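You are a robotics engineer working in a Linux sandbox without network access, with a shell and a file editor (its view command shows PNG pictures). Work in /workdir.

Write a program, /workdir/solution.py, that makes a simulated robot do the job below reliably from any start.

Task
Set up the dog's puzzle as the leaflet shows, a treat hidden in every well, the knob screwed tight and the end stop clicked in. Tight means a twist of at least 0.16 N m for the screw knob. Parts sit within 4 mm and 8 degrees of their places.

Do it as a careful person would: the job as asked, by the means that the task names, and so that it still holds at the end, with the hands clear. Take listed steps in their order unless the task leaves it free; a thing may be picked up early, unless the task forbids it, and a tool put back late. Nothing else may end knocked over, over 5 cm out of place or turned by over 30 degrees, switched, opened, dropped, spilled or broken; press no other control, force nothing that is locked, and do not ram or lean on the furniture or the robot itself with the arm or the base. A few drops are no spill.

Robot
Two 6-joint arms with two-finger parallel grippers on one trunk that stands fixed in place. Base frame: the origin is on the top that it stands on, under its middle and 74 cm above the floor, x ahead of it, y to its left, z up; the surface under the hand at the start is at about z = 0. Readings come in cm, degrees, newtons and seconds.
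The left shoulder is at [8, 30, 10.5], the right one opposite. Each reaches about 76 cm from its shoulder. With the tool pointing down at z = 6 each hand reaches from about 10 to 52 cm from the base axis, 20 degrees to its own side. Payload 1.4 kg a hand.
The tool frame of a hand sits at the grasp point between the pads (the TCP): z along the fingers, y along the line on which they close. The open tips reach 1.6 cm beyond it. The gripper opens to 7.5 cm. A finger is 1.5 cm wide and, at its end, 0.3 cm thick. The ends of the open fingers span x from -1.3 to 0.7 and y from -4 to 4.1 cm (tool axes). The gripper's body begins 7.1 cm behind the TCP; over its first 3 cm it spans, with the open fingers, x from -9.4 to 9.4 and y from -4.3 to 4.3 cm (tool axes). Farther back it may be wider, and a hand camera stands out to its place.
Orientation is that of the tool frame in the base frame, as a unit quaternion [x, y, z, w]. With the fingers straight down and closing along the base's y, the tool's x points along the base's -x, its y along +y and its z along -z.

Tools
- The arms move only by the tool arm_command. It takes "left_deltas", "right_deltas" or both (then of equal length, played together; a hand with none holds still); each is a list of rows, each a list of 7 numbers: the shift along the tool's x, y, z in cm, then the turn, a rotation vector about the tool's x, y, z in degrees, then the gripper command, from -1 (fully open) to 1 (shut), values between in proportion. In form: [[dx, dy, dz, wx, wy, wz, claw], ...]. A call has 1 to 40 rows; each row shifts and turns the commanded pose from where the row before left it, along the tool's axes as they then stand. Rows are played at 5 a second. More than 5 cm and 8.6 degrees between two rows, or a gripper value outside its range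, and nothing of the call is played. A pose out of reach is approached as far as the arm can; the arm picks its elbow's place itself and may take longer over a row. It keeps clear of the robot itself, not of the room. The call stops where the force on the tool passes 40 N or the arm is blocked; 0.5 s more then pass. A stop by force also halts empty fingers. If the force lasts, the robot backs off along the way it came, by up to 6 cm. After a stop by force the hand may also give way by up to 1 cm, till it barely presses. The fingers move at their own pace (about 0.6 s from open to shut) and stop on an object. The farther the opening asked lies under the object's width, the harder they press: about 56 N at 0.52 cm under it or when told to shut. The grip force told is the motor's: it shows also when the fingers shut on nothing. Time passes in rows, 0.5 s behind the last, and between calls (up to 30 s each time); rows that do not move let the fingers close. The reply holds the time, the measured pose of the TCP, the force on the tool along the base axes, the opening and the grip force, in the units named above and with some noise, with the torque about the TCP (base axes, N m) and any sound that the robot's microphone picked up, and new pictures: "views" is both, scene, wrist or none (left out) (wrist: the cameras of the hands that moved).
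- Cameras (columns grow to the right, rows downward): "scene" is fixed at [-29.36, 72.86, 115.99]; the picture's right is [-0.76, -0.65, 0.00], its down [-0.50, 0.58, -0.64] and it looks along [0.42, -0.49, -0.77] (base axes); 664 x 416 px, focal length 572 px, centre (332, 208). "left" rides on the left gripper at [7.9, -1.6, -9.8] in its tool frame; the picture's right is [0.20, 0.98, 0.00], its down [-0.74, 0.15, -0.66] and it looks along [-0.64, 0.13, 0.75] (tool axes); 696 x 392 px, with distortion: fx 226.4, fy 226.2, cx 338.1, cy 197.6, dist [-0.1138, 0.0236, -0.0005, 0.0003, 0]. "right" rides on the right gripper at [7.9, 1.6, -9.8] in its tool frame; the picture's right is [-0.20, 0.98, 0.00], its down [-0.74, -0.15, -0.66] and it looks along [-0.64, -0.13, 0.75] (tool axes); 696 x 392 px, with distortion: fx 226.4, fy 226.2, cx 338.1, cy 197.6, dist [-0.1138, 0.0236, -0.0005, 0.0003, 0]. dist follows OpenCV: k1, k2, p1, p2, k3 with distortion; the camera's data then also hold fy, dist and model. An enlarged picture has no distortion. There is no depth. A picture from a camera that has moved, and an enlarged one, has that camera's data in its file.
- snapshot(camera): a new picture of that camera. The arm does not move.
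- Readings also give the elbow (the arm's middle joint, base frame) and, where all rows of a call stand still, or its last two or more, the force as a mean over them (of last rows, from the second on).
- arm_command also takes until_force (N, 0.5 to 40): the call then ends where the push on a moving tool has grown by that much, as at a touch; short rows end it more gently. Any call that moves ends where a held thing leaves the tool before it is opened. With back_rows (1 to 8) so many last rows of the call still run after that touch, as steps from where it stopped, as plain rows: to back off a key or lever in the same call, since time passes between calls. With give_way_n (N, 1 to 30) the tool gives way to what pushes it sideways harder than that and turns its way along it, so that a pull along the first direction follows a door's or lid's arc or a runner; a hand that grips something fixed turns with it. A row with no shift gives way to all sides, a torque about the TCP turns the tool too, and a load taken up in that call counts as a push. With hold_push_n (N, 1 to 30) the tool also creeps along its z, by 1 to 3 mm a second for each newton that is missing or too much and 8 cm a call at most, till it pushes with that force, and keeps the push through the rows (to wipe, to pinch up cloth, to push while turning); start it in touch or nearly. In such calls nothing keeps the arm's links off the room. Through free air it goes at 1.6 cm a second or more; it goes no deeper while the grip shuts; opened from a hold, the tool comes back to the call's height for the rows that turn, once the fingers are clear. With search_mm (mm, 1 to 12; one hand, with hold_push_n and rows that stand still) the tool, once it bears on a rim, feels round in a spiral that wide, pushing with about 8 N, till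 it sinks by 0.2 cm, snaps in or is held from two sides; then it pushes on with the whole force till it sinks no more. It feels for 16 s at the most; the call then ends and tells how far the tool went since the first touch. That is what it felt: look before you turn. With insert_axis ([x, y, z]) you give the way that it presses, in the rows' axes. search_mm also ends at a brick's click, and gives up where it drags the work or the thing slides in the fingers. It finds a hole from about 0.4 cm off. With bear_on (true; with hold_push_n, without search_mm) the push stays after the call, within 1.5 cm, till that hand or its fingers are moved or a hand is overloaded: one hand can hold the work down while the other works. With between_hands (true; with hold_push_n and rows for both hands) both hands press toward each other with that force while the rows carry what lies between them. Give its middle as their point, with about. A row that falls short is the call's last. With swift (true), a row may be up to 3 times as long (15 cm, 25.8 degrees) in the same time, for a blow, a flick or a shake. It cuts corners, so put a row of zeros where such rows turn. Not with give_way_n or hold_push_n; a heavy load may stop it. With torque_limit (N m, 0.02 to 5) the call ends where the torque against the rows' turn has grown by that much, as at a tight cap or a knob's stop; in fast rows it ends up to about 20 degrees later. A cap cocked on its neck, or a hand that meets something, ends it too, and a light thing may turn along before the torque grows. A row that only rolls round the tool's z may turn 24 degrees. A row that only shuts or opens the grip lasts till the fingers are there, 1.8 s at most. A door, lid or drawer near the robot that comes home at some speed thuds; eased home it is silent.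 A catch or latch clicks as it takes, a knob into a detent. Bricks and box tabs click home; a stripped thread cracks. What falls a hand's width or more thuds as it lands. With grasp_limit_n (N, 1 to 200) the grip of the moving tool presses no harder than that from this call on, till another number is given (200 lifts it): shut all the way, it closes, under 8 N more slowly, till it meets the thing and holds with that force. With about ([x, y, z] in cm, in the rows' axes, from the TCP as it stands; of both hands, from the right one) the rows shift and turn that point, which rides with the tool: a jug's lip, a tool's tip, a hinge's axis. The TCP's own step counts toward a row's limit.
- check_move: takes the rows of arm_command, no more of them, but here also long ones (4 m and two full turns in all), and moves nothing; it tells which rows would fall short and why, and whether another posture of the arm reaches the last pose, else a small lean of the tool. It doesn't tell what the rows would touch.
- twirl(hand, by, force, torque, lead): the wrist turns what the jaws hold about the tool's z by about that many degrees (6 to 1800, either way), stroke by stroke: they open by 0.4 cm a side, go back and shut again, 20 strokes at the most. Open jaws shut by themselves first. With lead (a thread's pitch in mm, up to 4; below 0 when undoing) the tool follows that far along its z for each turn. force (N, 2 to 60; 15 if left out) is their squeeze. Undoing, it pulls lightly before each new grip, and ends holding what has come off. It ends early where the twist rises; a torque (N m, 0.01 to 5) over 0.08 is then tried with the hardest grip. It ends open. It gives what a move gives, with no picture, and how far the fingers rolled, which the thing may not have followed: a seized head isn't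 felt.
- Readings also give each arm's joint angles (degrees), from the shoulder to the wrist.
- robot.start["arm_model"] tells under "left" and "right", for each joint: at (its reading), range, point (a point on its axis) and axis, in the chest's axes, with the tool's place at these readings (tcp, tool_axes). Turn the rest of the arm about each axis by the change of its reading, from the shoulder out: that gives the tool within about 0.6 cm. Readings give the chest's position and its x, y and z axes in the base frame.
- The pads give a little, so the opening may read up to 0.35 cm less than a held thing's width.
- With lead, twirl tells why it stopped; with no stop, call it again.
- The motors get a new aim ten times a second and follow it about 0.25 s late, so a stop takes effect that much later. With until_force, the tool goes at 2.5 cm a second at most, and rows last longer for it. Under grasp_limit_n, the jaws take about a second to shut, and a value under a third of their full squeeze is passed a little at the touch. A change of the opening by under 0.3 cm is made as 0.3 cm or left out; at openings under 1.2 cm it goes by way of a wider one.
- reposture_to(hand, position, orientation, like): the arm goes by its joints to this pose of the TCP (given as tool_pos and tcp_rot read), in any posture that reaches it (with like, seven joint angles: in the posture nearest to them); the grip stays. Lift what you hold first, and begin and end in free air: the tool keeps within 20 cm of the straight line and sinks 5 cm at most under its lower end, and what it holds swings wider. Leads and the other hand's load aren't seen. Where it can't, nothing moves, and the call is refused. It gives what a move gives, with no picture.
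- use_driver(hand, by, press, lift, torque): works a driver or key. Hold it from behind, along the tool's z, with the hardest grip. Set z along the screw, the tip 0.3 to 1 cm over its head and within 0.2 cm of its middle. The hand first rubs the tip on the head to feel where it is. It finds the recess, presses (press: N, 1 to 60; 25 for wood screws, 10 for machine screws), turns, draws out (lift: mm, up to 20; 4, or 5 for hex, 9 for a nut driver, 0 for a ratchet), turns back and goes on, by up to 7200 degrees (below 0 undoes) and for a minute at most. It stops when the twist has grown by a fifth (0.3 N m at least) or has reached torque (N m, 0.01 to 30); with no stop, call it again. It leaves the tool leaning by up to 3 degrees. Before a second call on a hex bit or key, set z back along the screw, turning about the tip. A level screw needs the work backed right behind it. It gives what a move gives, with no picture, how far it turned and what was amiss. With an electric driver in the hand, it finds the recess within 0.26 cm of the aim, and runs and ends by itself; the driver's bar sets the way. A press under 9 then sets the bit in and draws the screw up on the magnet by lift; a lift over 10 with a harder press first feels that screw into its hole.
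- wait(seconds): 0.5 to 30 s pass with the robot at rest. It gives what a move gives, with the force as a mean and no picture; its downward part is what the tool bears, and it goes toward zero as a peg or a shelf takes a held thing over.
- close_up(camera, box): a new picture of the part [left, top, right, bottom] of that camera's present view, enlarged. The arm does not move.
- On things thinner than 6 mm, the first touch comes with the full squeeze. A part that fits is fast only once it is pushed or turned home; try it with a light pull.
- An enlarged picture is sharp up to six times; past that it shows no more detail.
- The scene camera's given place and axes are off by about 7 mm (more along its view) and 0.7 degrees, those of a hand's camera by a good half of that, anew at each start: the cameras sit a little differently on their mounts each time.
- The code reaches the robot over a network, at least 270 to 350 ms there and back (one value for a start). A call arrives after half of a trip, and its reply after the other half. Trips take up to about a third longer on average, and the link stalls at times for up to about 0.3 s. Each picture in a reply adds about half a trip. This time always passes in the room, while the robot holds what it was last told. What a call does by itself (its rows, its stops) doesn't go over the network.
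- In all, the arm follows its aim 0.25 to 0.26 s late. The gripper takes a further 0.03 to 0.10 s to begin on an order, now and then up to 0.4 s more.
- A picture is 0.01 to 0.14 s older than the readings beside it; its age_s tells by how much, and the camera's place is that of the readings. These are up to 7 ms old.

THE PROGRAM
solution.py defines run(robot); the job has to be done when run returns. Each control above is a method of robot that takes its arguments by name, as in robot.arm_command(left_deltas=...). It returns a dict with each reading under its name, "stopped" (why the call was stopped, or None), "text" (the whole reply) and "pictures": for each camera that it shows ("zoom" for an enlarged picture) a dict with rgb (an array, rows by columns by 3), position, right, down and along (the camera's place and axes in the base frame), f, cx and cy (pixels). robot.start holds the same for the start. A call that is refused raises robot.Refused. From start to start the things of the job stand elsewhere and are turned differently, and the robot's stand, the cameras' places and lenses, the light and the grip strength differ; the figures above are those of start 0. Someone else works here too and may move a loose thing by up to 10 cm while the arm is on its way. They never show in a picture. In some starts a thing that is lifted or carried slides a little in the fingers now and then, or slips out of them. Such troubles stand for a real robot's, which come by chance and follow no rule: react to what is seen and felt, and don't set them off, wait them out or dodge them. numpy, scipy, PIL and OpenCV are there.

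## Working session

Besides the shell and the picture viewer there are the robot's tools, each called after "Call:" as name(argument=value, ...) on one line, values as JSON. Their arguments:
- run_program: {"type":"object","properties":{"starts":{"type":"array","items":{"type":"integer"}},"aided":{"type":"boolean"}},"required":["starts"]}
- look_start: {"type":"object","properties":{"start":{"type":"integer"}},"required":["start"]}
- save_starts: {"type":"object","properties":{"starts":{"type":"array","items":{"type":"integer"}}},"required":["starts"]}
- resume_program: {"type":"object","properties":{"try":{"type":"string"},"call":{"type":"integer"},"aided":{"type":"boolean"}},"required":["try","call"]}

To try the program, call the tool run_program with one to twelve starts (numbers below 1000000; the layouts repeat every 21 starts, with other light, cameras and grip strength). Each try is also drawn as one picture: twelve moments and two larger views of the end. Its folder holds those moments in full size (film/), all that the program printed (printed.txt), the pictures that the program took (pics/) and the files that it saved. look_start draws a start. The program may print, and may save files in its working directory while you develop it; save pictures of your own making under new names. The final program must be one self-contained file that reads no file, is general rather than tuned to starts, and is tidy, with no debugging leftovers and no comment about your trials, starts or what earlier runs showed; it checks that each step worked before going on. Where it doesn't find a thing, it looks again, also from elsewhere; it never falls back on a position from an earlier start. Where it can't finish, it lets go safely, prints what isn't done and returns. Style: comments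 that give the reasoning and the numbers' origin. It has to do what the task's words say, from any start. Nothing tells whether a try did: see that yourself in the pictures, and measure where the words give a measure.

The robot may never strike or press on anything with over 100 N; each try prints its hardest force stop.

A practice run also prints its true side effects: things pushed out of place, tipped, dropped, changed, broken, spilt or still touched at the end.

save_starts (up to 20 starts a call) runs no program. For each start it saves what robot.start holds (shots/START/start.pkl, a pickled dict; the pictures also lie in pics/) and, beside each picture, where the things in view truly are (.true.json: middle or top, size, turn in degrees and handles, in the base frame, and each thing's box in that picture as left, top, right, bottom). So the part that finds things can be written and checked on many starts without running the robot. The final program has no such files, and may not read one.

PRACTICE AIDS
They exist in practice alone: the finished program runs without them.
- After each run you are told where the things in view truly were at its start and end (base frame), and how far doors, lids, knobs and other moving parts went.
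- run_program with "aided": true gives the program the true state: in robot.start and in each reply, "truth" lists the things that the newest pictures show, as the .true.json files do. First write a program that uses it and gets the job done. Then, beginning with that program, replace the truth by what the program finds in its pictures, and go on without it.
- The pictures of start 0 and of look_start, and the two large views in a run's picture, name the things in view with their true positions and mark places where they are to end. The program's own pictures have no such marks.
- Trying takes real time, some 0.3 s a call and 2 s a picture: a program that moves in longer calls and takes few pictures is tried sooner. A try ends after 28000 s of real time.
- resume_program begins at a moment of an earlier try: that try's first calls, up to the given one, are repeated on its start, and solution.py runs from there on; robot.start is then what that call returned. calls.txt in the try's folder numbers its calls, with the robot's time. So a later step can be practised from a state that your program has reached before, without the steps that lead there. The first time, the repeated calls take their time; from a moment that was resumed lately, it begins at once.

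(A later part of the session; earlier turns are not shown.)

```bash
cd /workdir; sed -n 330,600p src/g_job.py
```

```text
            Q = shift(*axes @ likeliest_offset(misses, weights)) @ P
            self.align(arm, self.tool_for(arm, Q, rim + 0.35), 0.05)
            # Caught, it seems to sink by up to 0.25 cm, as the arm flexes.
            if self.sink(arm, Q, rim - 0.6 - max(press, 0.3)) < rim - 0.38:
                return Q
            misses.append((self.held_pose(arm) - P)[:2, 3] @ axes)
        return None

    def small_hole(self, arm, views):
        """Where the disc's small hole is in the board's frame: the disc may have turned."""
        disc = next(thing for thing in self.world.placed if thing.part is DISC)
        for view, turn in zip(views, (15, 1.5)):
            view.blocked = view.blocked + arm.held.pieces(inv(view.mount))
            P, prior = self.world.board @ disc.pose, spread(0.05, 0.05, 0.05, 0.2, 0.2, turn)
            fit = measure(view, DISC, P, prior)
            if fit.share > 0.5:
                disc.pose = inv(self.world.board) @ blend(view, fit, P, prior)[0]
        return apply(disc.pose, [*SMALL_HOLE, 0])[:2]

    def enter(self, arm, goal):
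        """Bring the held part past all its rims. Returns its pose there."""
        world, part = self.world, goal.part
        turn, cost = self.planner.best_turn(arm, goal)
        if cost == np.inf:
            raise Setback("this grasp can't reach its place")
        entry, misses = goal.entry @ turn, {rim: [] for rim in goal.rims}
        self.go(arm, arm.solve(self.tool_for(arm, world.board @ entry, goal.hover), 1), rest=2)
        for _ in range(4):
            views = [self.look(arm), self.check_hold(arm, entry)]
            P = world.board @ (shift(*self.small_hole(arm, views) - PEG_HOLE) if part is PEG else np.eye(4)) @ entry
            for rim in goal.rims:
                if part is PEG and rim == TOP:
                    # In the disc's hole, it turns the disc along with it.
                    P = world.board @ entry
                Q = self.pass_rim(arm, P, rim, misses[rim], goal.press if rim == TOP else 0)
                if Q is None:
                    break
            else:
                # Half of what the hole has pushed it aside is taken over, so that it doesn't bind.
                return shift(*(self.held_pose(arm) - Q)[:2, 3] / 2) @ Q
            self.follow(arm, arm.line(shift(z=goal.hover - self.held_pose(arm)[2, 3]) @ arm.tool(), 1.0), rest=2)
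        raise Setback("it won't go in")

    def click_in(self, arm):
        """Press the end stop in, harder each time, until its click is heard. The robot would back
        off at 40 N and pull it out again, so the force stays below that."""
        q = arm.q
        for force in (14, 21, 27, 32, 36):
            stopped = arm.press(q, force)
            if 'snap' in arm.heard or 'click' in arm.heard:
                self.caught.append(END_STOP)
                return
            if stopped:
                break
        raise Setback("it doesn't click")

    @staticmethod
    def tighten(arm, postures):
        """Turn on in small steps till the twist is twice the 0.16 N m that count as tight, with
        the friction on top. A step of 1.3 degrees adds 0.17 N m at most."""
        for q in postures:
            if arm.follow([q], rest=2, free=False):
                break
            if arm.twist > 0.42:
                arm.command(arm.still(3))
                if arm.twist > 0.38:
                    return True
        return False

    def screw(self, arm, P):
        """Run the knob down its thread stroke by stroke with a light grip, which slips at 0.2 N m
        and so can't strip it. Where it resists, tighten it with a firm grip."""
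        heights, foot = self.world.heights(), self.held_pose(arm)[2, 3]
        grasp = grasp_pose(KNOB, yaw_of(inv(arm.held.pose) @ pose(ry(180))), 0)

        def tool(turn, foot):
            return self.tool_for(arm, P @ pose(rz(turn)), max(foot, SHOULDER))

        def last_flat(way):
            turn = 0
            while abs(turn) < 216 and self.planner.cost(arm, tool(turn + way, 0), 4, heights, 2, 1.5) < np.inf:
                turn += way
            return turn

        def arc(start, stop, step, foot, pitch=PITCH):
            turns = np.ravel(between(np.array([start]), np.array([stop]), step))
            postures = [arm.solve(tool(turn, foot + (turn - start) / 360 * pitch), 0.5) for turn in turns]
            return [q for q in postures if q is not None]

        back, end = last_flat(36), last_flat(-36)
        if back == end:
            raise Setback("the wrist can't turn it")
        self.caught.append(KNOB)
        turn, total, resisted = 0, 0, False
        # The thread takes 0.8 cm, or about six turns; the last of them are made slowly.
        for _ in range(150):
            if resisted:
                if self.tighten(arm, arc(turn, max(turn - 30, end), 1.3, foot - 0.08)):
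                    return
                resisted = False
            else:
                postures = arc(turn, end, 7.3 if total < 4 * 360 else 3.7, foot - 0.08)
                resisted = bool(arm.follow(postures, free=False, torque_limit=0.12)) or arm.twist > 0.16
            middle = (turn + end) / 2
            reached = middle + wrap(yaw_of(inv(P) @ self.held_pose(arm)) - middle)
            total += turn - reached
            foot += (reached - turn) / 360 * PITCH
            self.trace_stroke(arm, resisted, total, foot)
            if total > 12 * 360:
                break
            arm.grip(KNOB.width + 1.0)
            arm.held.pose = inv(grasp)
            turn = reached + 36 * ((back - reached + 2) // 36)
            self.follow(arm, arc(reached, turn, 7.5, foot + 0.05, 0))
            self.align(arm, tool(turn, foot), 0.08)
            arm.grip(0, 45 if resisted else KNOB.squeeze)
        raise Setback("it doesn't get tight")

    def trace_stroke(self, *a):
        pass

    def fit(self, arm, goal):
        """Put the held part in its place and let go."""
        part, arm.heard = goal.part, ''
        P = self.enter(arm, goal)
        foot = goal.foot - goal.press
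        if part is TREAT:
            foot += self.world.shortfall(self.tool_for(arm, P, foot), arm.gap + part.let_go)
        if part is KNOB:
            self.screw(arm, P)
        else:
            self.sink(arm, P, foot)
        if part is END_STOP:
            self.click_in(arm)
        elif goal.force:
            arm.press(arm.q, goal.force)
        elif part in SLIDES.values():
            self.caught.append(part)
        self.release(arm)

    def push_home(self, goal, beyond):
        """Run a slide up the channel, to the closed end or to the slide before it. Gripped, it would
        jam under the lips at a degree's tilt, so the shut fingers only push its knob; they start
        behind the mouth and end `beyond` its place, which the arm's give takes up."""
        world, start, end = self.world, CHANNEL_MOUTH + 1.2, goal.spot[0] - beyond
        world.placed = list(self.done.values())
        arm, T = self.planner.pusher(goal.part, start, end)
        if arm is None:
            raise Setback('no hand can push it')

        def tool(x, rise=0.0):
            return world.board @ shift(x, CHANNEL_Y, TOP + rise) @ T

        world.placed.append(Thing(goal.part, goal.entry))
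        arm.claw = arm.claw_for(0)
        self.go(arm, arm.solve(tool(start, 2.8), 1), rest=2)
        self.look(arm)
        self.align(arm, tool(start), 0.15)
        self.follow(arm, arm.line(tool(end), 0.5), rest=3, free=False)
        self.follow(arm, arm.line(tool(goal.spot[0] + 1.2), 0.7))
        self.rise(arm, 8)
        arm.grip(5)
        self.hint = arm.tool()[:2, 3]

    # Checking

    def shows_seated(self, goal):
        """Does a close-up from where the hand is show a goal's part in its place?"""
        world, part = self.world, goal.part
        view = self.planner.active.close_up(apply(world.board @ goal.pose, np.vstack([part.corners, ring(3.5, 0)])))
        world.see_board(view)
        view.sunk = partial(world.sunk, view)
        P = world.board @ goal.pose
        play = 0.3 if part is TREAT else 0.15
        prior = spread(play, play, 0.15, 1.5, 1.5, {0: 0.1, KNOB.period: 12}.get(part.period, 20 * play))
        fit = measure(view, part, P, prior)
        if fit.count < 8 or fit.share < 0.45:
            return False
        miss = np.abs(to_step(inv(P) @ blend(view, fit, P, prior)[0]))
        # The end stop's flange only passes slides that are within 0.15 cm of their places.
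        allowed = [0.18 if part in SLIDES.values() else 0.5, 0.5, 0.3, 6, 6, 180 if part is KNOB else 8]
        self.trace_seat(view, goal, fit, miss)
        # A well leaves the fingers no room to set a treat straighter.
        return part is TREAT or bool((miss < allowed).all())

    def trace_seat(self, *a):
        pass

    def is_seated(self, goal):
        """Is a goal's part in its place? A no has to be borne out from another viewpoint."""
        spot = apply(self.world.board, goal.pose[:3, 3])[:2]
        if self.hint is None or norm(self.hint - spot) > 6:
            return False
        self.world.placed = [*self.done.values(), Thing(goal.part, goal.pose)]
        self.look(self.planner.active)
        return self.shows_seated(goal) or self.look_from(*self.planner.viewpoint(spot)) and self.shows_seated(goal)

    # The whole

    def recover(self):
        """After a setback: put down what is still held, and get the hand clear."""
        arm = self.planner.active
        if arm.held and arm.gap > 1 and arm.held.part not in self.caught:
            self.put_aside(arm)
        else:
            arm.follow([arm.q], free=False)
            arm.held = None
            # The fingers may be in a well, so they only open wide once they are out.
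            if arm.claw > 0.9:
                arm.grip(arm.gap + 0.5)
            self.rise(arm, 6)
            arm.grip(max(arm.gap, 3.5))

    def advance(self, goal, attempt):
        """Do what is next to be done for a goal whose part isn't in its place."""
        if goal.part not in self.caught:
            self.world.placed = list(self.done.values())
            plan = self.fetch(goal)
            if plan.halfway is not None:
                return self.set_down(plan.arm, plan.halfway)
            self.fit(plan.arm, goal)
        if goal.part in SLIDES.values():
            self.push_home(goal, min(1 + 0.5 * attempt, 2))

    def finish(self, goal):
        """Bring a goal's part to its place, starting over from wherever a setback leaves it.
        One that was finished before is first looked for in its place."""
        self.hint = apply(self.world.board, goal.pose[:3, 3])[:2] if self.done.pop(goal, None) else None
        self.world.loose = [thing for thing in self.world.loose if thing.part in self.wanted()]
        trouble, self.planner.shunned, self.planner.barred = None, [], []
        for attempt in range(12):
            try:
                if trouble:
                    self.recover()
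                    trouble = None
                if self.is_seated(goal):
                    self.done[goal] = self.world.placed[-1]
                    return
                self.advance(goal, attempt)
            except (Setback, self.robot.Refused) as setback:
                trouble = setback
                self.planner.shunned.append(self.target)
                if goal.part is KNOB and KNOB in self.caught:
                    break   # it may look seated without being tight
        raise Setback(f'{goal.name}: {trouble or "it is not seen in its place"}')

    def withdraw(self):
        """Put down whatever is held and fold both arms away."""
        if self.planner.active.held:
            self.recover()
        for arm in self.arms:
            self.park(arm)


def run(robot):
    job = Job(robot)
    try:
        job.begin()
        # Nothing locks the stoppers in their wells, so they are seen to once more at the end.
        for goal in GOALS + [goal for goal in GOALS if goal.part in STOPPERS.values()]:
            job.finish(goal)
    except (Setback, robot.Refused) as setback:
        print(f'Stopped at {setback}.')
    try:
        job.withdraw()
    except (Setback, robot.Refused) as setback:
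        print(f'The hands are not folded away: {setback}.')
    undone = [goal.name for goal in GOALS if goal not in job.done]
    print(f'Not done: {", ".join(undone)}.' if undone else 'The puzzle is set up.')
```

```bash
cd /workdir; cat src/e_world.py
```

```text
# ---------------------------------------------------------------------------
# What is where: the board, the loose parts, and what the hands must keep clear of.
# ---------------------------------------------------------------------------

@dataclass(eq=False)
class Thing:
    """A part that was seen: where, how well its shape matched, and from how far."""

    part: Part
    pose: np.ndarray
    quality: float = 1.0
    distance: float = 0.0

    @property
    def middle(self):
        return apply(self.pose, [0, 0, self.part.height / 2])

    @property
    def fallen(self):
        return lean_of(self.pose) > 15

    @property
    def footing(self):
        """The level frame under it, at the height of what it lies on."""
        return pose(rz(yaw_of(self.pose)), [*self.pose[:2, 3], apply(self.pose, self.part.corners)[:, 2].min()])

    def lines_up(self, view, other):
        """Could the two be one and the same blob of a picture?"""
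        aside = np.cross(other.middle - self.middle, unit(view.pose[:3, 3] - self.middle))
        return other.part.colour == self.part.colour and norm(aside) < 1.5 + 0.3 * self.part.radius

    def other_ways(self, view):
        """The same part at the same spot of a picture, lying on the table in each way that it can."""
        for tilt in (0, *self.part.tumbles):
            for yaw in range(0, 360 if tilt else self.part.period or 1, 60):
                other = Thing(self.part, self.part.resting(rz(yaw) @ rx(tilt)))
                other.pose[:3, 3] += view.at_height(view.project(self.middle), other.middle[2]) - other.middle
                yield other

    def pieces(self, T=np.eye(4)):
        return [apply(T @ self.pose, piece) for piece in self.part.pieces]


def board_features():
    edges = circle_edges(0.78, TOP, STOP_HOLE, 'dark', 20) + circle_edges(0.54, TOP, PEG_HOLE, 'dark', 16)
    for well in DISC_WELLS + SLIDE_WELLS:
        edges += circle_edges(WELL_RADIUS, TOP, well, 'dark')
    for colour, well in RING_WELLS.items():
        edges += circle_edges(2.94, TOP + 0.02, well, colour)
    for s in (-1, 1):
        edges += line_edges((-19, 10 * s, TOP), (19, 10 * s, TOP), (0, s, 0), 'wood')
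        edges += line_edges((19 * s, -10, TOP), (19 * s, 10, TOP), (s, 0, 0), 'wood')
    return edges


class Grid:
    """Square cells over the table; the first index goes with x."""

    LOW, HIGH = np.array([-20.0, -90.0]), np.array([80.0, 90.0])

    def __init__(self, cell):
        self.cell = cell
        self.shape = tuple(np.round((self.HIGH - self.LOW) / cell).astype(int))
        x, y = np.meshgrid(*(low + cell * np.arange(n) for low, n in zip(self.LOW, self.shape)), indexing='ij')
        self.points = np.stack([x, y, 0 * x], -1)

    def index(self, P):
        k = np.clip(np.round((P[..., :2] - self.LOW) / self.cell).astype(int), 0, np.array(self.shape) - 1)
        return k[..., 0], k[..., 1]

    def paint(self, image, corners, value):
        corners = np.round(8 * (corners[:, 1::-1] - self.LOW[::-1]) / self.cell).astype(np.int32)
        cv2.fillConvexPoly(image, cv2.convexHull(corners), float(value), shift=3)

    def stacked(self, pieces):
        """The height of the highest piece over each cell."""
        image = np.zeros(self.shape, np.float32)
        for piece in sorted(pieces, key=lambda piece: piece[:, 2].max()):
            self.paint(image, piece, piece[:, 2].max())
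        return image

    def disc(self, radius):
        k = np.arange(-round(radius / self.cell), round(radius / self.cell) + 1)
        return (np.hypot(*np.meshgrid(k, k)) <= k[-1] + 0.3).astype(np.uint8)

    def opened(self, mask, radius):
        return cv2.morphologyEx(mask.astype(np.uint8), cv2.MORPH_OPEN, self.disc(radius))


COARSE, FINE = Grid(0.5), Grid(0.25)


class Heights:
    """How high things stand over the table, with their outlines widened by each margin.
    Doubtful things are kept clear of where there is a choice, so the narrowest map leaves them out."""

    def __init__(self, sure, likely):
        self.widened = [cv2.dilate(sure, FINE.disc(0.25))]
        self.widened += [cv2.dilate(likely, FINE.disc(margin)) for margin in (0.6, 1.2, 2.0)]

    def room(self, points, level):
        return (points[:, 2] - self.widened[level][FINE.index(points)]).min()


class World:
    FEATURES = board_features()

    def __init__(self):
        self.calibration = Calibration()
        self.loose = []    # things in the base frame
        self.placed = []   # things in the board's frame
        self.mistaken = []  # things that a close look didn't bear out
        # For each cell of the table: was it ever seen bare, and what covers it in the best view?
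        self.bare = np.zeros(COARSE.shape, bool)
        self.cover = {name: np.zeros(COARSE.shape, bool) for name in ('wood', 'white', 'red')}
        self.seen_from = np.full(COARSE.shape, np.inf)

    @property
    def board(self):
        return self.calibration.board

    def board_edges(self, view, T, held=None):
        """The board's edges that show: on its far sides, and behind nothing."""
        edges = self.FEATURES
        near_side = ((inv(T)[:3, 3] - edges.point) * edges.out).sum(1) > -0.5
        edges = edges[~((edges.colour == 'wood') & near_side)]
        pieces = [apply(T, piece) for piece in FITTINGS] + view.blocked
        pieces += [piece for thing in self.placed if thing.part is not TREAT for piece in thing.pieces(T)]
        pieces += held.pieces(inv(view.mount)) if held else []
        return edges[~covered(apply(T, edges.point), pieces, 0.01)]

    def search_board(self, view, doubt):
        """Look for a wooden rectangle amid table, then tell its ends apart by the wells. `doubt` is
        how far off (cm) the view's own pose may put it."""
        points = COARSE.points[::2, ::2] + [0, 0, TOP]
        uv = view.project(points)
        evidence = (view.read(view.maps['wood'], uv) - view.read(view.maps['table'], uv)) * view.sees(points)
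        x, y = np.meshgrid(np.arange(-25.0, 26), np.arange(-25.0, 26), indexing='ij')
        best = (-np.inf,)
        for yaw in range(0, 180, 4):
            outside = (np.abs(np.stack([x, y], -1) @ rz(yaw)[:2, :2]) - [19, 10]).max(-1)
            kernel = np.where(outside < 0, 1.0, -1.5 * ((outside > 1) & (outside < 4)))
            score = cv2.filter2D(evidence, -1, kernel, borderType=cv2.BORDER_CONSTANT)
            score[(np.abs(points[..., :2] - [30, 0]) > [22, 45]).any(-1)] = -np.inf
            best = max(best, (score.max(), yaw, *points.reshape(-1, 3)[score.argmax(), :2]))
        prior = spread(doubt, doubt, 0.3 * doubt, doubt, doubt, 4)
        fits = []
        for yaw in (best[1], best[1] - 180):
            T = inv(view.pose) @ pose(rz(yaw), [*best[2:], 0])
            edges_of = partial(self.board_edges, view, held=view.arm and view.arm.held)
            fits.append(fit_pose(view, edges_of, T, prior, coarse_pose(view, edges_of, T, prior)))
        worse, fit = sorted(fits, key=lambda f: f.count)
        if fit.count < 70 or fit.share < 0.4 or fit.count < 1.3 * worse.count:
            return False
        middle = view.at_height(view.pixels(apply(fit.T, [0, 0, TOP])), TOP)
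        self.calibration.reset_board(*middle[:2], yaw_of(view.pose @ fit.T), doubt)
        return True

    def see_board(self, view):
        """Fit the board in a hand's picture and learn from it. True if it was seen, False if it
        isn't where it should be, None if too little of it would show."""
        arm, calibration = view.arm, self.calibration
        predict = partial(calibration.board_seen, arm, view.q, view.sense)
        edges_of = partial(self.board_edges, view, held=arm.held)
        T, H = predict()
        prior = 2 * H @ calibration.P @ H.T + spread(0.1, 0.1, 0.02, 0.05, 0.05, 0.2)
        fit = fit_pose(view, edges_of, T, prior, reaches=(5, 3, 2))
        if fit.expected < 70:
            return None
        if fit.share < 0.75:
            prior += spread(0.5, 0.5, 0, 0, 0, 1)
            fit = fit_pose(view, edges_of, T, prior, coarse_pose(view, edges_of, T, prior))
        if fit.share < 0.6 or fit.count < 45:
            return False
        if calibration.surprise(predict, fit) > 40:
            calibration.P[:3, :3] += spread(3, 3, 5)   # it has been moved
        calibration.update(predict, fit)
        arm.locate(view)
        return True

    def sunk(self, view, points):
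        """Which points the camera would have to look through the board's wood to see."""
        points, eye = (apply(inv(self.board), p) for p in (points, view.pose[:3, 3]))
        ray = points[:, None] + unit(eye - points)[:, None] * np.arange(0.2, 4, 0.1)[:, None]
        solid = (ray[..., 2] < TOP) & (norm(ray[..., None, :2] - WELLS).min(-1) > WELL_RADIUS - 0.08)
        for piece in FITTINGS:
            solid |= ((ray > piece.min(0) - 0.05) & (ray < piece.max(0) + 0.05)).all(-1)
        return solid.any(1)

    def shortfall(self, T, gap):
        """How much higher than the pose T the hand must stay, for the fingers to keep 0.25 cm to the
        side of the wells' rims and of the channel's walls."""
        points = apply(inv(self.board) @ T, finger_edges(round(gap, 1)))
        floor = np.where(norm(points[:, None, :2] - WELLS).min(1) < WELL_RADIUS - 0.25, WELL_FLOOR, TOP)
        for piece in FITTINGS:
            over = ((points > piece.min(0) - 0.25) & (points < piece.max(0) + 0.25))[:, :2].all(1)
            floor = np.maximum(floor, over * piece[:, 2].max())
        return max((floor - points[:, 2]).max(), 0)

    def on_board(self, point):
        return (np.abs(apply(inv(self.board), point)[:2]) < [19, 10]).all()

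    def note_table(self, view):
        distance = norm(COARSE.points - view.pose[:3, 3])
        uv = view.project(COARSE.points)
        seen = view.sees(COARSE.points) & (distance < 3.2 * view.pose[2, 3])
        # Specks of the table's colour also turn up in the leaflet's print.
        table = (seen & (view.read(view.maps['table'], uv) > 0.6)).astype(np.uint8)
        _, labels, sizes, _ = cv2.connectedComponentsWithStats(table, connectivity=4)
        self.bare |= (table > 0) & (sizes[labels, 4] * COARSE.cell ** 2 > 30)
        better = seen & (distance / view.pose[2, 3] < self.seen_from)
        self.seen_from[better] = distance[better] / view.pose[2, 3]
        for name, mask in self.cover.items():
            mask[better] = view.read(view.maps[name], uv)[better] > 0.5

    def on_table(self, point):
        """Is a point within the table's outline? What lies on the next bench is someone else's."""
        outline = cv2.convexHull(COARSE.points[self.bare][:, :2].astype(np.float32))
        return cv2.pointPolygonTest(outline, tuple(map(float, point[:2])), True) > 1

    def tall(self):
        """The leaflet, the kibble box and whatever else stands at the back: wide stretches where
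        the table has never been seen and that reach to its far edge."""
        mask = (~self.bare & (COARSE.points[..., 0] > 38)).astype(np.uint8)
        COARSE.paint(mask, apply(self.board, SLAB * 1.1), 0)
        for thing in self.loose:
            if thing.quality > 0.75 and thing.part in (TREAT, DISC):
                COARSE.paint(mask, ring(thing.part.radius + 3, 0, thing.middle), 0)
        labels = cv2.connectedComponents(COARSE.opened(mask, 3.5))[1]
        core = np.isin(labels, labels[-1]) & (labels > 0)
        # Opening has rounded off the corners. They are given back, but not a part that lies in front.
        whole = cv2.dilate(core.astype(np.uint8), COARSE.disc(1.5)) & mask
        return cv2.morphologyEx(whole, cv2.MORPH_OPEN, np.ones((1, 15), np.uint8)) > 0

    def sightings(self, view, parts):
        """Every blob of the picture that has the colour and the shape of one of these parts."""
        found, names = [], {part.colour: part.colour for part in parts}
        if 'white' in names:
            # With its shaded sides a white part is whole; without them it stands out from white paper.
            names['pale'] = 'white'
        for name, colour in names.items():
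            mask = ((view.maps[name] > 0.45) & view.free).astype(np.uint8)
            # Where two other colours meet, their mix makes thin lines of this one.
            mask = cv2.morphologyEx(mask, cv2.MORPH_OPEN, np.ones((3, 3), np.uint8))
            count, labels, boxes, centres = cv2.connectedComponentsWithStats(mask)
            for k in range(1, count):
                corners = np.array([boxes[k, :2], boxes[k, :2] + boxes[k, 2:4]])
                if boxes[k, 4] < 20:
                    continue
                window = window_round(view, corners, 6 + 0.5 * boxes[k, 2:4].max())
                blob, band = grown(view, labels[window] == k, window)
                found += [self.match(view, part, blob, band, window, centres[k])
                          for part in parts if part.colour == colour]
        found = sorted((thing for thing in found if thing and thing.quality > 0.55), key=lambda thing: -thing.quality)
        return [thing for k, thing in enumerate(found) if not any(thing.lines_up(view, other) for other in found[:k])]

    def floors(self, part, point):
        """What a part may lie on near a point: each floor's colour and the foot's height."""
        floors = [('table', 0.0)] + ([part.perch] if part.perch else [])
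        return floors + [('wood', TOP)] * bool(self.on_board(point))

    def perches(self, part):
        """The middles of the things off the board that have the colour of a part's perch."""
        if not part.perch:
            return []
        ahead = COARSE.points[..., 0] > 0
        mask = (self.cover[part.perch[0]] & ~self.bare & ~self.tall() & ahead).astype(np.uint8)
        COARSE.paint(mask, apply(self.board, SLAB * 1.15), 0)
        _, _, boxes, centres = cv2.connectedComponentsWithStats(COARSE.opened(mask, 0.5))
        return [COARSE.LOW + COARSE.cell * centres[k, ::-1] for k in 1 + np.argsort(-boxes[1:, 4])[:3]]

    def match(self, view, part, blob, band, window, centre):
        """The pose in which a part covers a blob best, or None if the size is all wrong."""
        distance = norm(view.at_height(centre, 1) - view.pose[:3, 3])
        best = None
        for tilt in (0, *part.tumbles):
            # With so many more poses to choose from, a fallen part has to match better.
            rest, liking = part.resting(rx(tilt)), 0.92 if tilt else 1
            if tilt and (distance > 45 or (best and best.quality > 0.82)):
                break
            for colour, floor in self.floors(part, view.at_height(centre, TOP + 0.3)):
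                P = shift(z=floor) @ rest
                P = shift(*view.at_height(centre, floor + 1)[:2] - apply(P, [0, 0, part.height / 2])[:2]) @ P
                drawn = sketch(view, part, inv(view.pose) @ P, window).sum()
                if not (0.3 * drawn < blob.sum() < 2 * drawn and -15 < P[0, 3] < 72 and abs(P[1, 3]) < 85):
                    continue
                # The floor's colour should surround it; a perch is narrow, so less of that will do.
                share = view.maps[colour][window][band].sum() / (band.sum() + 1)
                support = 0.7 + 0.3 * min(share / (0.4 if floor else 0.7), 1)
                middle = shift(*apply(P, [0, 0, part.height / 2]))
                period = 360 if tilt else part.period
                for yaw in np.linspace(0, period, int(period / 12) or 1, endpoint=False):
                    Q, quality = match_blob(view, part, blob, window, middle @ pose(rz(yaw)) @ inv(middle) @ P)
                    if not best or quality * liking * support > best.quality:
                        best = Thing(part, Q, quality * liking * support, distance / view.zoom)
        return best

    def notice(self, view, parts):
        """Bring the list of loose things up to date with a picture."""
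        self.note_table(view)
        found = self.sightings(view, parts)
        for old in [thing for thing in self.loose if thing.part in parts]:
            sight = view.pose[:3, 3] - old.middle
            again = [new for new in found if old.lines_up(view, new)]
            for new in again[:1]:
                if new.quality + 0.003 * (old.distance - new.distance) > old.quality - 0.1:
                    self.loose.remove(old)
                else:
                    found.remove(new)
            # From steeply above nothing hides it: if its colour isn't there, it has gone.
            if not again and unit(sight)[2] > 0.65 and norm(sight) < 60:
                colour = filled(view, old.part, old.pose)
                if colour is not None and colour < 0.15:
                    self.loose.remove(old)
        tall = self.tall()
        home = [thing.middle for thing in self.placed]
        for new in found:
            local = apply(inv(self.board), new.middle)
            # An empty well is about as dark as the knob, and so are the robot's own plates.
            through = apply(inv(self.board), view.at_height(view.project(new.middle), TOP))
            in_well = new.part in (TREAT, KNOB) and norm(through[:2] - WELLS).min() < WELL_RADIUS
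            on_robot = any((np.abs(new.middle[:2] - middle) < half).all() for middle, half in PLATES)
            known = any(norm(local - middle) < 1.5 for middle in home)
            doubted = new.quality < 0.8 and any(old.part is new.part and norm(old.middle - new.middle) < 2
                                                for old in self.mistaken)
            away = tall[COARSE.index(new.middle)] or not self.on_table(view.at_height(view.project(new.middle), 0))
            if not (in_well or on_robot or known or doubted or away):
                self.loose.append(new)

    def pinpoint(self, view, thing):
        """The share of a sighted thing's edges that a close-up bears out, and its exact pose."""
        part, rest = thing.part, inv(thing.footing) @ thing.pose
        A, tilt = adjoint(inv(rest)), 4 if thing.fallen else 0.2
        prior = A @ spread(0.3, 0.3, 0.5, tilt, 0.2, 10 if part.period or thing.fallen else 0.1) @ A.T
        # A rough sighting may have a slide's sides or the knob's flats the wrong way round.
        turns = (0, 90) if part in SLIDES.values() else (0, 12, 24) if part is KNOB else (0,)
        fits = [measure(view, part, thing.pose @ pose(rz(turn)), prior) for turn in turns]

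        def over_floor(fit):
            foot = (view.pose @ fit.T @ inv(rest))[:3, 3]
            return min((foot[2] - z for _, z in self.floors(part, foot)), key=abs)

        # Such a fit makes up for the wrong size by a wrong distance, which takes it off its floor.
        fit = max(fits, key=lambda fit: fit.count * fit.share * np.exp(-(over_floor(fit) / 0.8) ** 2))
        if fit.count < 20:
            return 0.0, thing.pose
        # The floor that it lies on fixes its height better than its size in the picture does.
        P, above = view.pose @ fit.T, over_floor(fit)
        level = pose(rz(yaw_of(P @ inv(rest))), (P @ inv(rest))[:3, 3])
        prior = A @ spread(1, 1, 0.08 if abs(above) < 0.35 or level[2, 3] < 0 else 0.5, tilt, 0.01, 10) @ A.T
        return fit.share, blend(view, fit, shift(z=-above) @ level @ rest, prior)[0]

    def likeliest(self, part):
        """The things that may be this part, best first. Pictures on the leaflet match badly
        unless seen from afar, so near sightings count for more."""
        tall = self.tall()
        things = [t for t in self.loose if t.part is part and not tall[COARSE.index(t.middle)]]
        return sorted(things, key=lambda thing: 0.002 * thing.distance - thing.quality)

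    def heights(self, without=None):
        """The height map of all but the arms, the thing `without` and what seems to lie in its place."""
        tall, hidden = self.tall(), ~self.bare
        # The leaflet leans back by over 20 degrees; the red box stands straight.
        heights = np.minimum(np.cumsum(tall, 0) * COARSE.cell * 2.6 + 1, 40) * tall
        heights[tall & (cv2.dilate(COARSE.opened(self.cover['red'] & hidden, 1), COARSE.disc(3)) > 0)] = 40
        for name, width, height in (('white', 1.5, TRAY_RIM), ('wood', 1.0, RACK_TOP)):
            mask = hidden & self.cover[name]
            if name == 'white':
                mask = cv2.morphologyEx(mask.astype(np.uint8), cv2.MORPH_CLOSE, COARSE.disc(1.5)) & hidden
            heights = np.maximum(heights, height * COARSE.opened(mask, width))
        heights = cv2.resize(heights.astype(np.float32), FINE.shape[::-1], interpolation=cv2.INTER_NEAREST)
        loose = [thing for thing in self.loose if thing.quality > 0.62]
        if without:
            loose = [thing for thing in loose if norm(thing.middle - without.middle) > without.part.radius]
            under = np.zeros_like(heights)
            FINE.paint(under, ring(without.part.radius + 1, 0, without.middle), 1)
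            heights[under > 0] = np.minimum(heights[under > 0], max(without.footing[2, 3], 0))
        pieces = [apply(self.board, piece) for piece in [SLAB, *FITTINGS]] + MAST
        pieces += [piece for thing in self.placed for piece in thing.pieces(self.board)]
        # A corner of the tray can match the end stop by up to 0.78.
        sure = [piece for thing in loose if thing.part is TREAT or thing.quality > 0.8 for piece in thing.pieces()]
        likely = [piece for thing in loose for piece in thing.pieces()]
        return Heights(*(np.maximum(heights, FINE.stacked(pieces + more)) for more in (sure, likely)))
```

```bash
cd /workdir; cat src/d_arm.py
```

```text
# ---------------------------------------------------------------------------
# The arms: their kinematics, where they truly are, and how to move them.
# ---------------------------------------------------------------------------

class Linkage:
    """Closed-form kinematics from robot.start['arm_model']. The joints are, alike for both arms:
    swing about z, shoulder, elbow and wrist pitch, wrist yaw, and roll."""

    def __init__(self, start, name):
        model = start['arm_model'][name]
        self.sign = -1 if name == 'left' else 1
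        points = np.array(model['point']) + start['chest position']
        q = self.from_readings(model['at'])
        self.base = np.r_[points[0, :2], points[1, 2]]
        local = (points - self.base) @ rz(q[0])
        self.stem = local[1, 0]
        self.upper, self.fore = norm(local[3] - local[1]), norm(local[4] - local[3])
        self.bend = bearing((local[4] - local[3])[::-2]) - q[1] - q[2]
        self.wrist = (local[5] - local[4]) @ ry(q[1:4].sum())[:, 2]
        self.tip = np.zeros(3)
        self.tip = apply(inv(self.tool(q)), np.array(model['tcp']) + start['chest position'])
        ends = np.array([self.from_readings(end) for end in np.array(model['range']).T])
        self.low, self.high = ends.min(0), ends.max(0)

    def from_readings(self, j):
        return np.array([self.sign * j[0], j[1], j[3], j[4], self.sign * (j[5] - 90), self.sign * j[6]])

    def chain(self, q):
        """The joints' places and axes, and the tool's pose."""
        R = rz(q[0])
        shoulder = self.base + R[:, 0] * self.stem
        elbow = shoulder + R @ ry(q[1])[:, 2] * self.upper
        wrist = elbow + R @ ry(q[1] + q[2] + self.bend)[:, 2] * self.fore
        pitched = R @ ry(q[1] + q[2] + q[3])
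        hub = wrist + pitched[:, 2] * self.wrist
        hand = pitched @ rx(q[4]) @ rz(q[5])
        return (np.array([self.base, shoulder, elbow, wrist, hub, hub]),
                np.array([R[:, 2], R[:, 1], R[:, 1], R[:, 1], pitched[:, 0], hand[:, 2]]),
                pose(hand, hub + hand @ self.tip))

    def tool(self, q):
        return self.chain(q)[2]

    def joints(self, T):
        """The elbow-up posture for a tool pose, whatever the joints' limits; None if too far."""
        hub = T[:3, 3] - T[:3, :3] @ self.tip - self.base
        swing = bearing(hub)
        R = rz(swing).T @ T[:3, :3]
        pitch = np.degrees(np.arctan2(R[0, 2], R[2, 2])) % 360
        v = rz(swing).T @ hub - ry(pitch)[:, 2] * self.wrist - [self.stem, 0, 0]
        c = (v @ v - self.upper ** 2 - self.fore ** 2) / (2 * self.upper * self.fore)
        if abs(c) > 1:
            return None
        fold = np.arccos(c)
        shoulder = bearing(v[::-2]) - bearing([self.upper + self.fore * c, self.fore * np.sin(fold)])
        elbow = np.degrees(fold) - self.bend
        return np.array([swing, shoulder, elbow, pitch - shoulder - elbow,
                         np.degrees(np.arcsin(-R[1, 2])), bearing(R[1, 1::-1])])

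    def weight_torques(self, q):
        """N m about each joint, from rough masses (kg) of the links and the hand."""
        places, axes, T = self.chain(q)
        centres = np.array([places[1:3].mean(0), places[2:4].mean(0), places[3:5].mean(0),
                            apply(T, [-3.5, 0, -10])])
        masses = np.array([1.5, 1.0, 0.5, 1.0]) * (np.arange(4) >= np.array([0, 0, 1, 2, 3, 3])[:, None])
        lever = masses @ centres - masses.sum(1)[:, None] * places
        return 0.098 * (lever[:, 0] * axes[:, 1] - lever[:, 1] * axes[:, 0])


class Calibration:
    """A Kalman filter over the board's place and each arm's reading errors.

    An arm's true pose is its read one with: an offset at each joint, flex under the arm's weight,
    backlash against the last motion, a base that stands a little off, and a local rest that fades
    as the arm moves on. The camera's mount error comes on top. Every view of the board measures
    their sum, and every view of the fingers the mount."""

    OFFSET, FLEX, LASH, BASE, LOCAL, MOUNT = (slice(6 * i, 6 * i + 6) for i in range(6))
    MEAN = np.array([[0, .4, 0, 0, 0, 0], [0, .04, .07, .5, .6, .6], [-.15, -.04, 0, -.02, -.02, -.05],
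                     [0] * 6, [0] * 6, [0] * 6]).ravel()
    SIGMA = np.array([[.6, .7, .7, 2, 2, 2], [1e-3, .03, .05, .3, .5, .6], [.04] * 6,
                      [.7, .7, .4, .6, .9, .3], [.03, .03, .03, .07, .07, .07], [.35] * 3 + [.4] * 3]).ravel()

    def __init__(self):
        self.x = np.r_[np.zeros(3), self.MEAN, self.MEAN]
        self.P = spread(1, 1, 1, *self.SIGMA, *self.SIGMA)

    @staticmethod
    def span(arm):
        first = 3 if arm.name == 'left' else 39
        return slice(first, first + 36)

    @property
    def board(self):
        return pose(rz(self.x[2]), [*self.x[:2], 0])

    def reset_board(self, x, y, yaw, sigma):
        self.x[:3] = x, y, yaw
        self.P[:3] = self.P[:, :3] = 0
        self.P[:3, :3] = spread(sigma, sigma, 1.5 * sigma)

    def fade(self, arm, travel):
        k = np.arange(len(self.x))[self.span(arm)][self.LOCAL]
        keep = np.exp(-travel / 25)
        self.x[k] *= keep
        self.P[k] *= keep
        self.P[:, k] *= keep
        self.P[k, k] += (1 - keep ** 2) * self.SIGMA[self.LOCAL] ** 2

    def chain(self, arm, q, sense):
        x, link = self.x[self.span(arm)], arm.link
        places, axes, T = link.chain(q + x[self.OFFSET] + x[self.FLEX] * link.weight_torques(q)
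                                     + x[self.LASH] * sense)
        stand = shift(*link.base) @ from_step(x[self.BASE]) @ shift(*-link.base)
        return apply(stand, places), axes @ stand[:3, :3].T, stand @ T @ from_step(x[self.LOCAL])

    def mount(self, arm):
        return arm.mount @ from_step(self.x[self.span(arm)][self.MOUNT])

    def camera(self, arm, q, sense):
        """The camera's true pose, and its step (in its own frame) for a step of each unknown."""
        places, axes, T = self.chain(arm, q, sense)
        C = T @ self.mount(arm)
        back = adjoint(inv(C))
        turns = back @ np.r_[np.radians(np.cross(places, axes)).T, axes.T]
        H = np.zeros((6, len(self.x)))
        H[:, self.span(arm)] = np.c_[turns, turns * arm.link.weight_torques(q), turns * sense,
                                     back @ adjoint(shift(*arm.link.base)), back @ adjoint(T), np.eye(6)]
        return C, H

    def board_seen(self, arm, q, sense):
        """The board's pose in the camera's frame, and its steps likewise."""
        C, H = self.camera(arm, q, sense)
        H = -adjoint(inv(self.board) @ C) @ H
        H[:2, :2], H[5, 2] = rz(-self.x[2])[:2, :2], 1
        return inv(C) @ self.board, H

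    def fingers_seen(self, arm):
        """The tool's pose in the camera's frame, and its steps likewise."""
        H = np.zeros((6, len(self.x)))
        H[:, self.span(arm)][:, self.MOUNT] = -adjoint(self.mount(arm))
        return inv(self.mount(arm)), H

    def surprise(self, predict, fit):
        """The squared Mahalanobis distance of a fit from what was expected."""
        T, H = predict()
        miss = to_step(inv(T) @ fit.T)
        return miss @ np.linalg.solve(np.eye(6) + fit.information @ H @ self.P @ H.T, fit.information @ miss)

    def update(self, predict, fit):
        """Take in a fit of what `predict` gives; iterated, as the first errors are degrees."""
        x0 = self.x.copy()
        for _ in range(3):
            T, H = predict()
            gain = self.P @ H.T @ np.linalg.solve(np.eye(6) + fit.information @ H @ self.P @ H.T,
                                                  fit.information)
            self.x = x0 + gain @ (to_step(inv(T) @ fit.T) + H @ (self.x - x0))
        self.P = self.P - gain @ H @ self.P
        self.P = (self.P + self.P.T) / 2


def upright(position, yaw, lean=0.0, toward=None):
    """A tool pose with the fingers down and the camera looking toward the bearing `yaw`;
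    `lean` tips the fingers toward the bearing `toward`."""
    toward = yaw if toward is None else toward
    return pose(rz(toward) @ ry(-lean) @ rz(yaw - toward) @ ry(180), position)


class Arm:
    """One arm. `q` is its posture as read and `aim` the posture that it is commanded to."""

    OPEN = 7.5
    # Friction leaves each joint short of its command by about this much (degrees).
    FRICTION = np.array([0.12, 0.48, 0.42, 0.32, 0.26, 0.24])
    # Beyond that, each gives a degree to this much torque (N m); both are from the arm's readings.
    STIFFNESS = np.array([1.4, 1.4, 1.4, 0.17, 0.17, 0.13])

    def __init__(self, robot, name, calibration):
        self.robot, self.name, self.calibration = robot, name, calibration
        self.link = Linkage(robot.start, name)
        self.q = self.link.joints(self.read_pose(robot.start))
        self.aim, self.doubt = self.q.copy(), 0.5
        self.sense = np.zeros(6)
        self.claw, self.gap = -1.0, self.OPEN
        self.held, self.heard = None, ''
        self.reply = robot.start
        self.lens = View(robot.start['pictures'][name])
        self.mounts = []
        self.take(robot.start)

    def read_pose(self, reply):
        return pose(Rotation.from_quat(reply[self.name + '_tcp_rot']).as_matrix(), reply[self.name + '_tool_pos'])

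    def take(self, reply):
        """Note a reply's readings."""
        read = self.read_pose(reply)
        q = self.link.joints(read)
        if q is None:
            q = self.link.from_readings(reply[self.name + '_joint angles'])
        moved = q - self.q
        # The gears' play is taken up within about 0.3 degrees.
        self.sense = np.clip(self.sense + np.sign(moved) * np.maximum(np.abs(moved) - 0.05, 0) / 0.15, -1, 1)
        self.calibration.fade(self, np.abs(moved).max())
        self.q, self.reply, self.gap = q, reply, reply[self.name + '_finger_gap']
        self.heard += str(reply.get('heard') or '')
        if self.name in (reply.get('pictures') or {}) and len(self.mounts) < 12:
            self.mounts.append(inv(read) @ View(reply['pictures'][self.name], self.lens.white).told)
            self.mount = self.mounts[0] @ from_step(np.mean([to_step(inv(self.mounts[0]) @ M)
                                                             for M in self.mounts], 0))
        return moved

    def tool(self, q=None):
        """Where the tool truly is, now or at the readings q."""
        return self.calibration.chain(self, self.q if q is None else q, self.sense)[2]

    def solve(self, T, margin=2.0):
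        """The readings at which the tool truly has the pose T; None beyond the joints' limits."""
        want = q = self.link.joints(T)
        for _ in range(2):
            if q is None or (q < self.link.low - 6).any() or (q > self.link.high + 6).any():
                return None
            got = self.link.joints(self.tool(q))
            q = None if got is None else q + want - got
        if q is None or (q < self.link.low + margin).any() or (q > self.link.high - margin).any():
            return None
        return q

    def command(self, rows, **options):
        reply = self.robot.arm_command(**{self.name + '_deltas': rows}, **options)
        return reply, self.take(reply)

    def still(self, count=1):
        return [[0.0] * 6 + [self.claw]] * count

    def lose_aim(self):
        """After a stop the robot takes the measured pose for its command."""
        self.aim, self.doubt = self.q.copy(), 1.0

    def follow(self, postures, rest=1, free=True, **options):
        """One row for each posture. Each joint is led by its friction, so that it arrives.
        Returns why the arm stopped, or None."""
        aims, last = [self.aim], self.q
        for q in postures:
            step, aim = q - last, aims[-1]
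            led = q + self.FRICTION * np.sign(step)
            # A joint that need not move keeps its command, short of what would drag it off.
            kept = np.clip(aim + step, q - 1.3 * self.FRICTION, q + 1.3 * self.FRICTION)
            led = np.where(np.abs(step) > 0.04, led, kept)
            led = np.clip(led, self.link.low + 0.3, self.link.high - 0.3)
            delta = to_step(inv(self.link.tool(aim)) @ self.link.tool(led))
            parts = int(max(norm(delta[:3]) / 4.7, norm(delta[3:]) / 8.2)) + 1
            aims += [aim + (led - aim) * (k + 1) / parts for k in range(parts)]
            last = q
        poses = [self.link.tool(aim) for aim in aims]
        rows = [[*map(float, to_step(inv(a) @ b)), self.claw] for a, b in zip(poses, poses[1:])] + self.still(rest)
        views, before = options.pop('views', None), self.q
        for first in range(0, len(rows), 40):
            extra = {'views': views} if views and first + 40 >= len(rows) else {}
            reply, _ = self.command(rows[first:first + 40], **options, **extra)
            short = next((text for key, text in reply.items() if 'out of reach' in key), None)
            if reply['stopped'] or (short and free):
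                self.lose_aim()
            elif short:
                # The call has ended at the row that fell short, and what it pressed stays pressed.
                row = first + int(re.findall(r'\d+', short + ' 1')[0])
                self.aim, self.doubt = aims[min(row, len(aims)) - 1], 1.0
            if reply['stopped'] or short:
                return reply['stopped'] or short
        self.aim = aim = aims[-1]
        if len(postures) > 1:
            ending = postures[-1] - postures[max(len(postures) - 3, 0)]
            self.sense = np.where(np.abs(ending) > 0.5, np.sign(ending), self.sense)
        if free:
            # Where a joint was driven, it rests one friction short of the true command.
            driven = np.abs(aim - last) > 0.9 * self.FRICTION
            driven &= np.abs(last - before) > 0.04
            self.aim = aim + driven * self.doubt * (self.q - last)
            self.doubt = max(0.6 * self.doubt, 0.6)
        return None

    def bearing_down(self, q, force):
        """The command that makes the pads press straight down from the posture q. The wrist is so soft
        that a deeper aim would tilt the tool, so each joint is led by just its share of the torque."""
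        places, axes, T = self.link.chain(q)
        torques = (axes * np.cross((apply(T, PADS) - places) / 100, [0, 0, -force])).sum(1)
        return q + torques / self.STIFFNESS

    def press(self, q, force):
        return self.follow(between(self.aim, self.bearing_down(q, force), 0.7), rest=3, free=False)

    @property
    def twist(self):
        """The torque (N m) against a clockwise turn of the upright tool; 0.08 of it can be friction."""
        return self.reply[self.name + '_torque'][2]

    def line(self, T, step=2.0):
        """Postures along the straight way to the true pose T; None if it leaves the arm's reach."""
        start = self.tool()
        delta = to_step(inv(start) @ T)
        n = int(max(norm(delta[:3]) / step, norm(delta[3:]) / 5)) + 1
        postures = [self.solve(start @ from_step(delta * (k + 1) / n), 0.8) for k in range(n)]
        return None if any(q is None for q in postures) else postures

    def grip(self, gap, force=None):
        self.claw = self.claw_for(gap)
        for _ in range(3):
            if not self.command(self.still(2), **({'grasp_limit_n': force} if force else {}))[0]['stopped']:
                break
            self.lose_aim()   # a stop halts the fingers too

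    def claw_for(self, gap):
        return float(np.clip(1 - 2 * gap / self.OPEN, -1, 1))

    def view(self, picture=None):
        """A picture of the hand's camera; a new one if none is given."""
        picture = picture or self.robot.snapshot(camera=self.name)['pictures'][self.name]
        view = View(picture, self.lens.white)
        view.arm, view.sense, view.gap = self, self.sense, self.gap
        view.q = self.link.joints(view.told @ inv(self.mount))
        return self.locate(view)

    def locate(self, view):
        """Give a view the camera's true pose, as well as it is known by now."""
        view.mount = self.calibration.mount(self)
        view.pose = self.calibration.camera(self, view.q, view.sense)[0]
        view.blocked = [apply(inv(view.mount), piece) for piece in fingers(view.gap) + hand_body(view.gap)]
        return view

    def close_up(self, points, pad=12):
        """An enlarged picture of these points; past six times it would show no more."""
        uv = self.lens.pixels(apply(inv(self.tool() @ self.calibration.mount(self)), points))
        size = self.lens.size
        half = size / 2 * np.clip(((np.ptp(uv, axis=0) + 2 * pad) / size).max(), 1 / 6, 0.9)
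        middle = np.clip((uv.min(0) + uv.max(0)) / 2, half, size - 1 - half)
        box = [int(round(v)) for v in (*middle - half, *middle + half)]
        return self.view(self.robot.close_up(camera=self.name, box=box)['pictures']['zoom'])

    def find_fingers(self, view):
        """Learn how the camera sits on its mount from the outline of the fingers."""
        def edges_of(T):
            edges = outline(fingers(view.gap), T, 'dark', 0.1)
            return edges[edges.point[:, 2] > -4]

        T, H = self.calibration.fingers_seen(self)
        prior = H @ self.calibration.P @ H.T + spread(*[0.03] * 6)
        fit = fit_pose(view, edges_of, T, prior, coarse_pose(view, edges_of, T, prior))
        if fit.share > 0.6:
            # The wedge is only modelled to about 0.03 cm and 0.4 degrees.
            doubt = spread(0.03, 0.02, 0.03, 0.4, 0.4, 0.4)
            fit.information = np.linalg.solve(np.eye(6) + fit.information @ doubt, fit.information)
            self.calibration.update(lambda: self.calibration.fingers_seen(self), fit)
        return fit.share > 0.6

    def outline(self, gap):
        return hand_skin(round(gap, 1), round(self.mount[1, 3], 1))

    def skin(self, q, gap):
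        """Points on the fingers, on the rest of the hand, and on the wrist and forearm."""
        places, axes, T = self.calibration.chain(self, q, self.sense)
        tips, body = self.outline(gap)
        # The wrist's yaw motor sticks out 10.5 cm ahead; it and the forearm are 7 cm thick.
        spine = np.array(between(places[4] + 9 * axes[4], places[4], 2) + between(places[3], places[2], 3))
        links = (spine[:, None] + 3.5 * np.array([axes[3], -axes[3], [0, 0, -1]])).reshape(-1, 3)
        nose = places[4] + 10.5 * axes[4] + 3.5 * np.array([axes[3], -axes[3], T[:3, 2]])
        return apply(T, tips), apply(T, body), np.vstack([links, nose])


@cache
def hand_skin(gap, camera_y):
    def lines(corners, step):
        return [p for a, b in itertools.combinations(corners, 2) for p in [a] + between(a, b, step)]

    def thinned(points, step):
        points = np.array(points)
        return points[np.unique(np.round(points / step), axis=0, return_index=True)[1]]

    tips = [p for piece in fingers(gap) for p in lines(piece, 0.4)]
    # The camera is a 2.4 cm cube on a stalk that comes from the wrist.
    camera = np.array([8.6, camera_y, -10.7])
    body = [p for piece in hand_body(gap) for p in lines(piece, 1.0)]
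    body += lines(camera + block(*[(-1.5, 1.5)] * 3), 1.0) + between(camera, np.array([-1.0, 0, -15]), 1.0)
    return np.vstack([thinned(tips, 0.5), *fingers(gap)]), thinned(body, 1.4)
```

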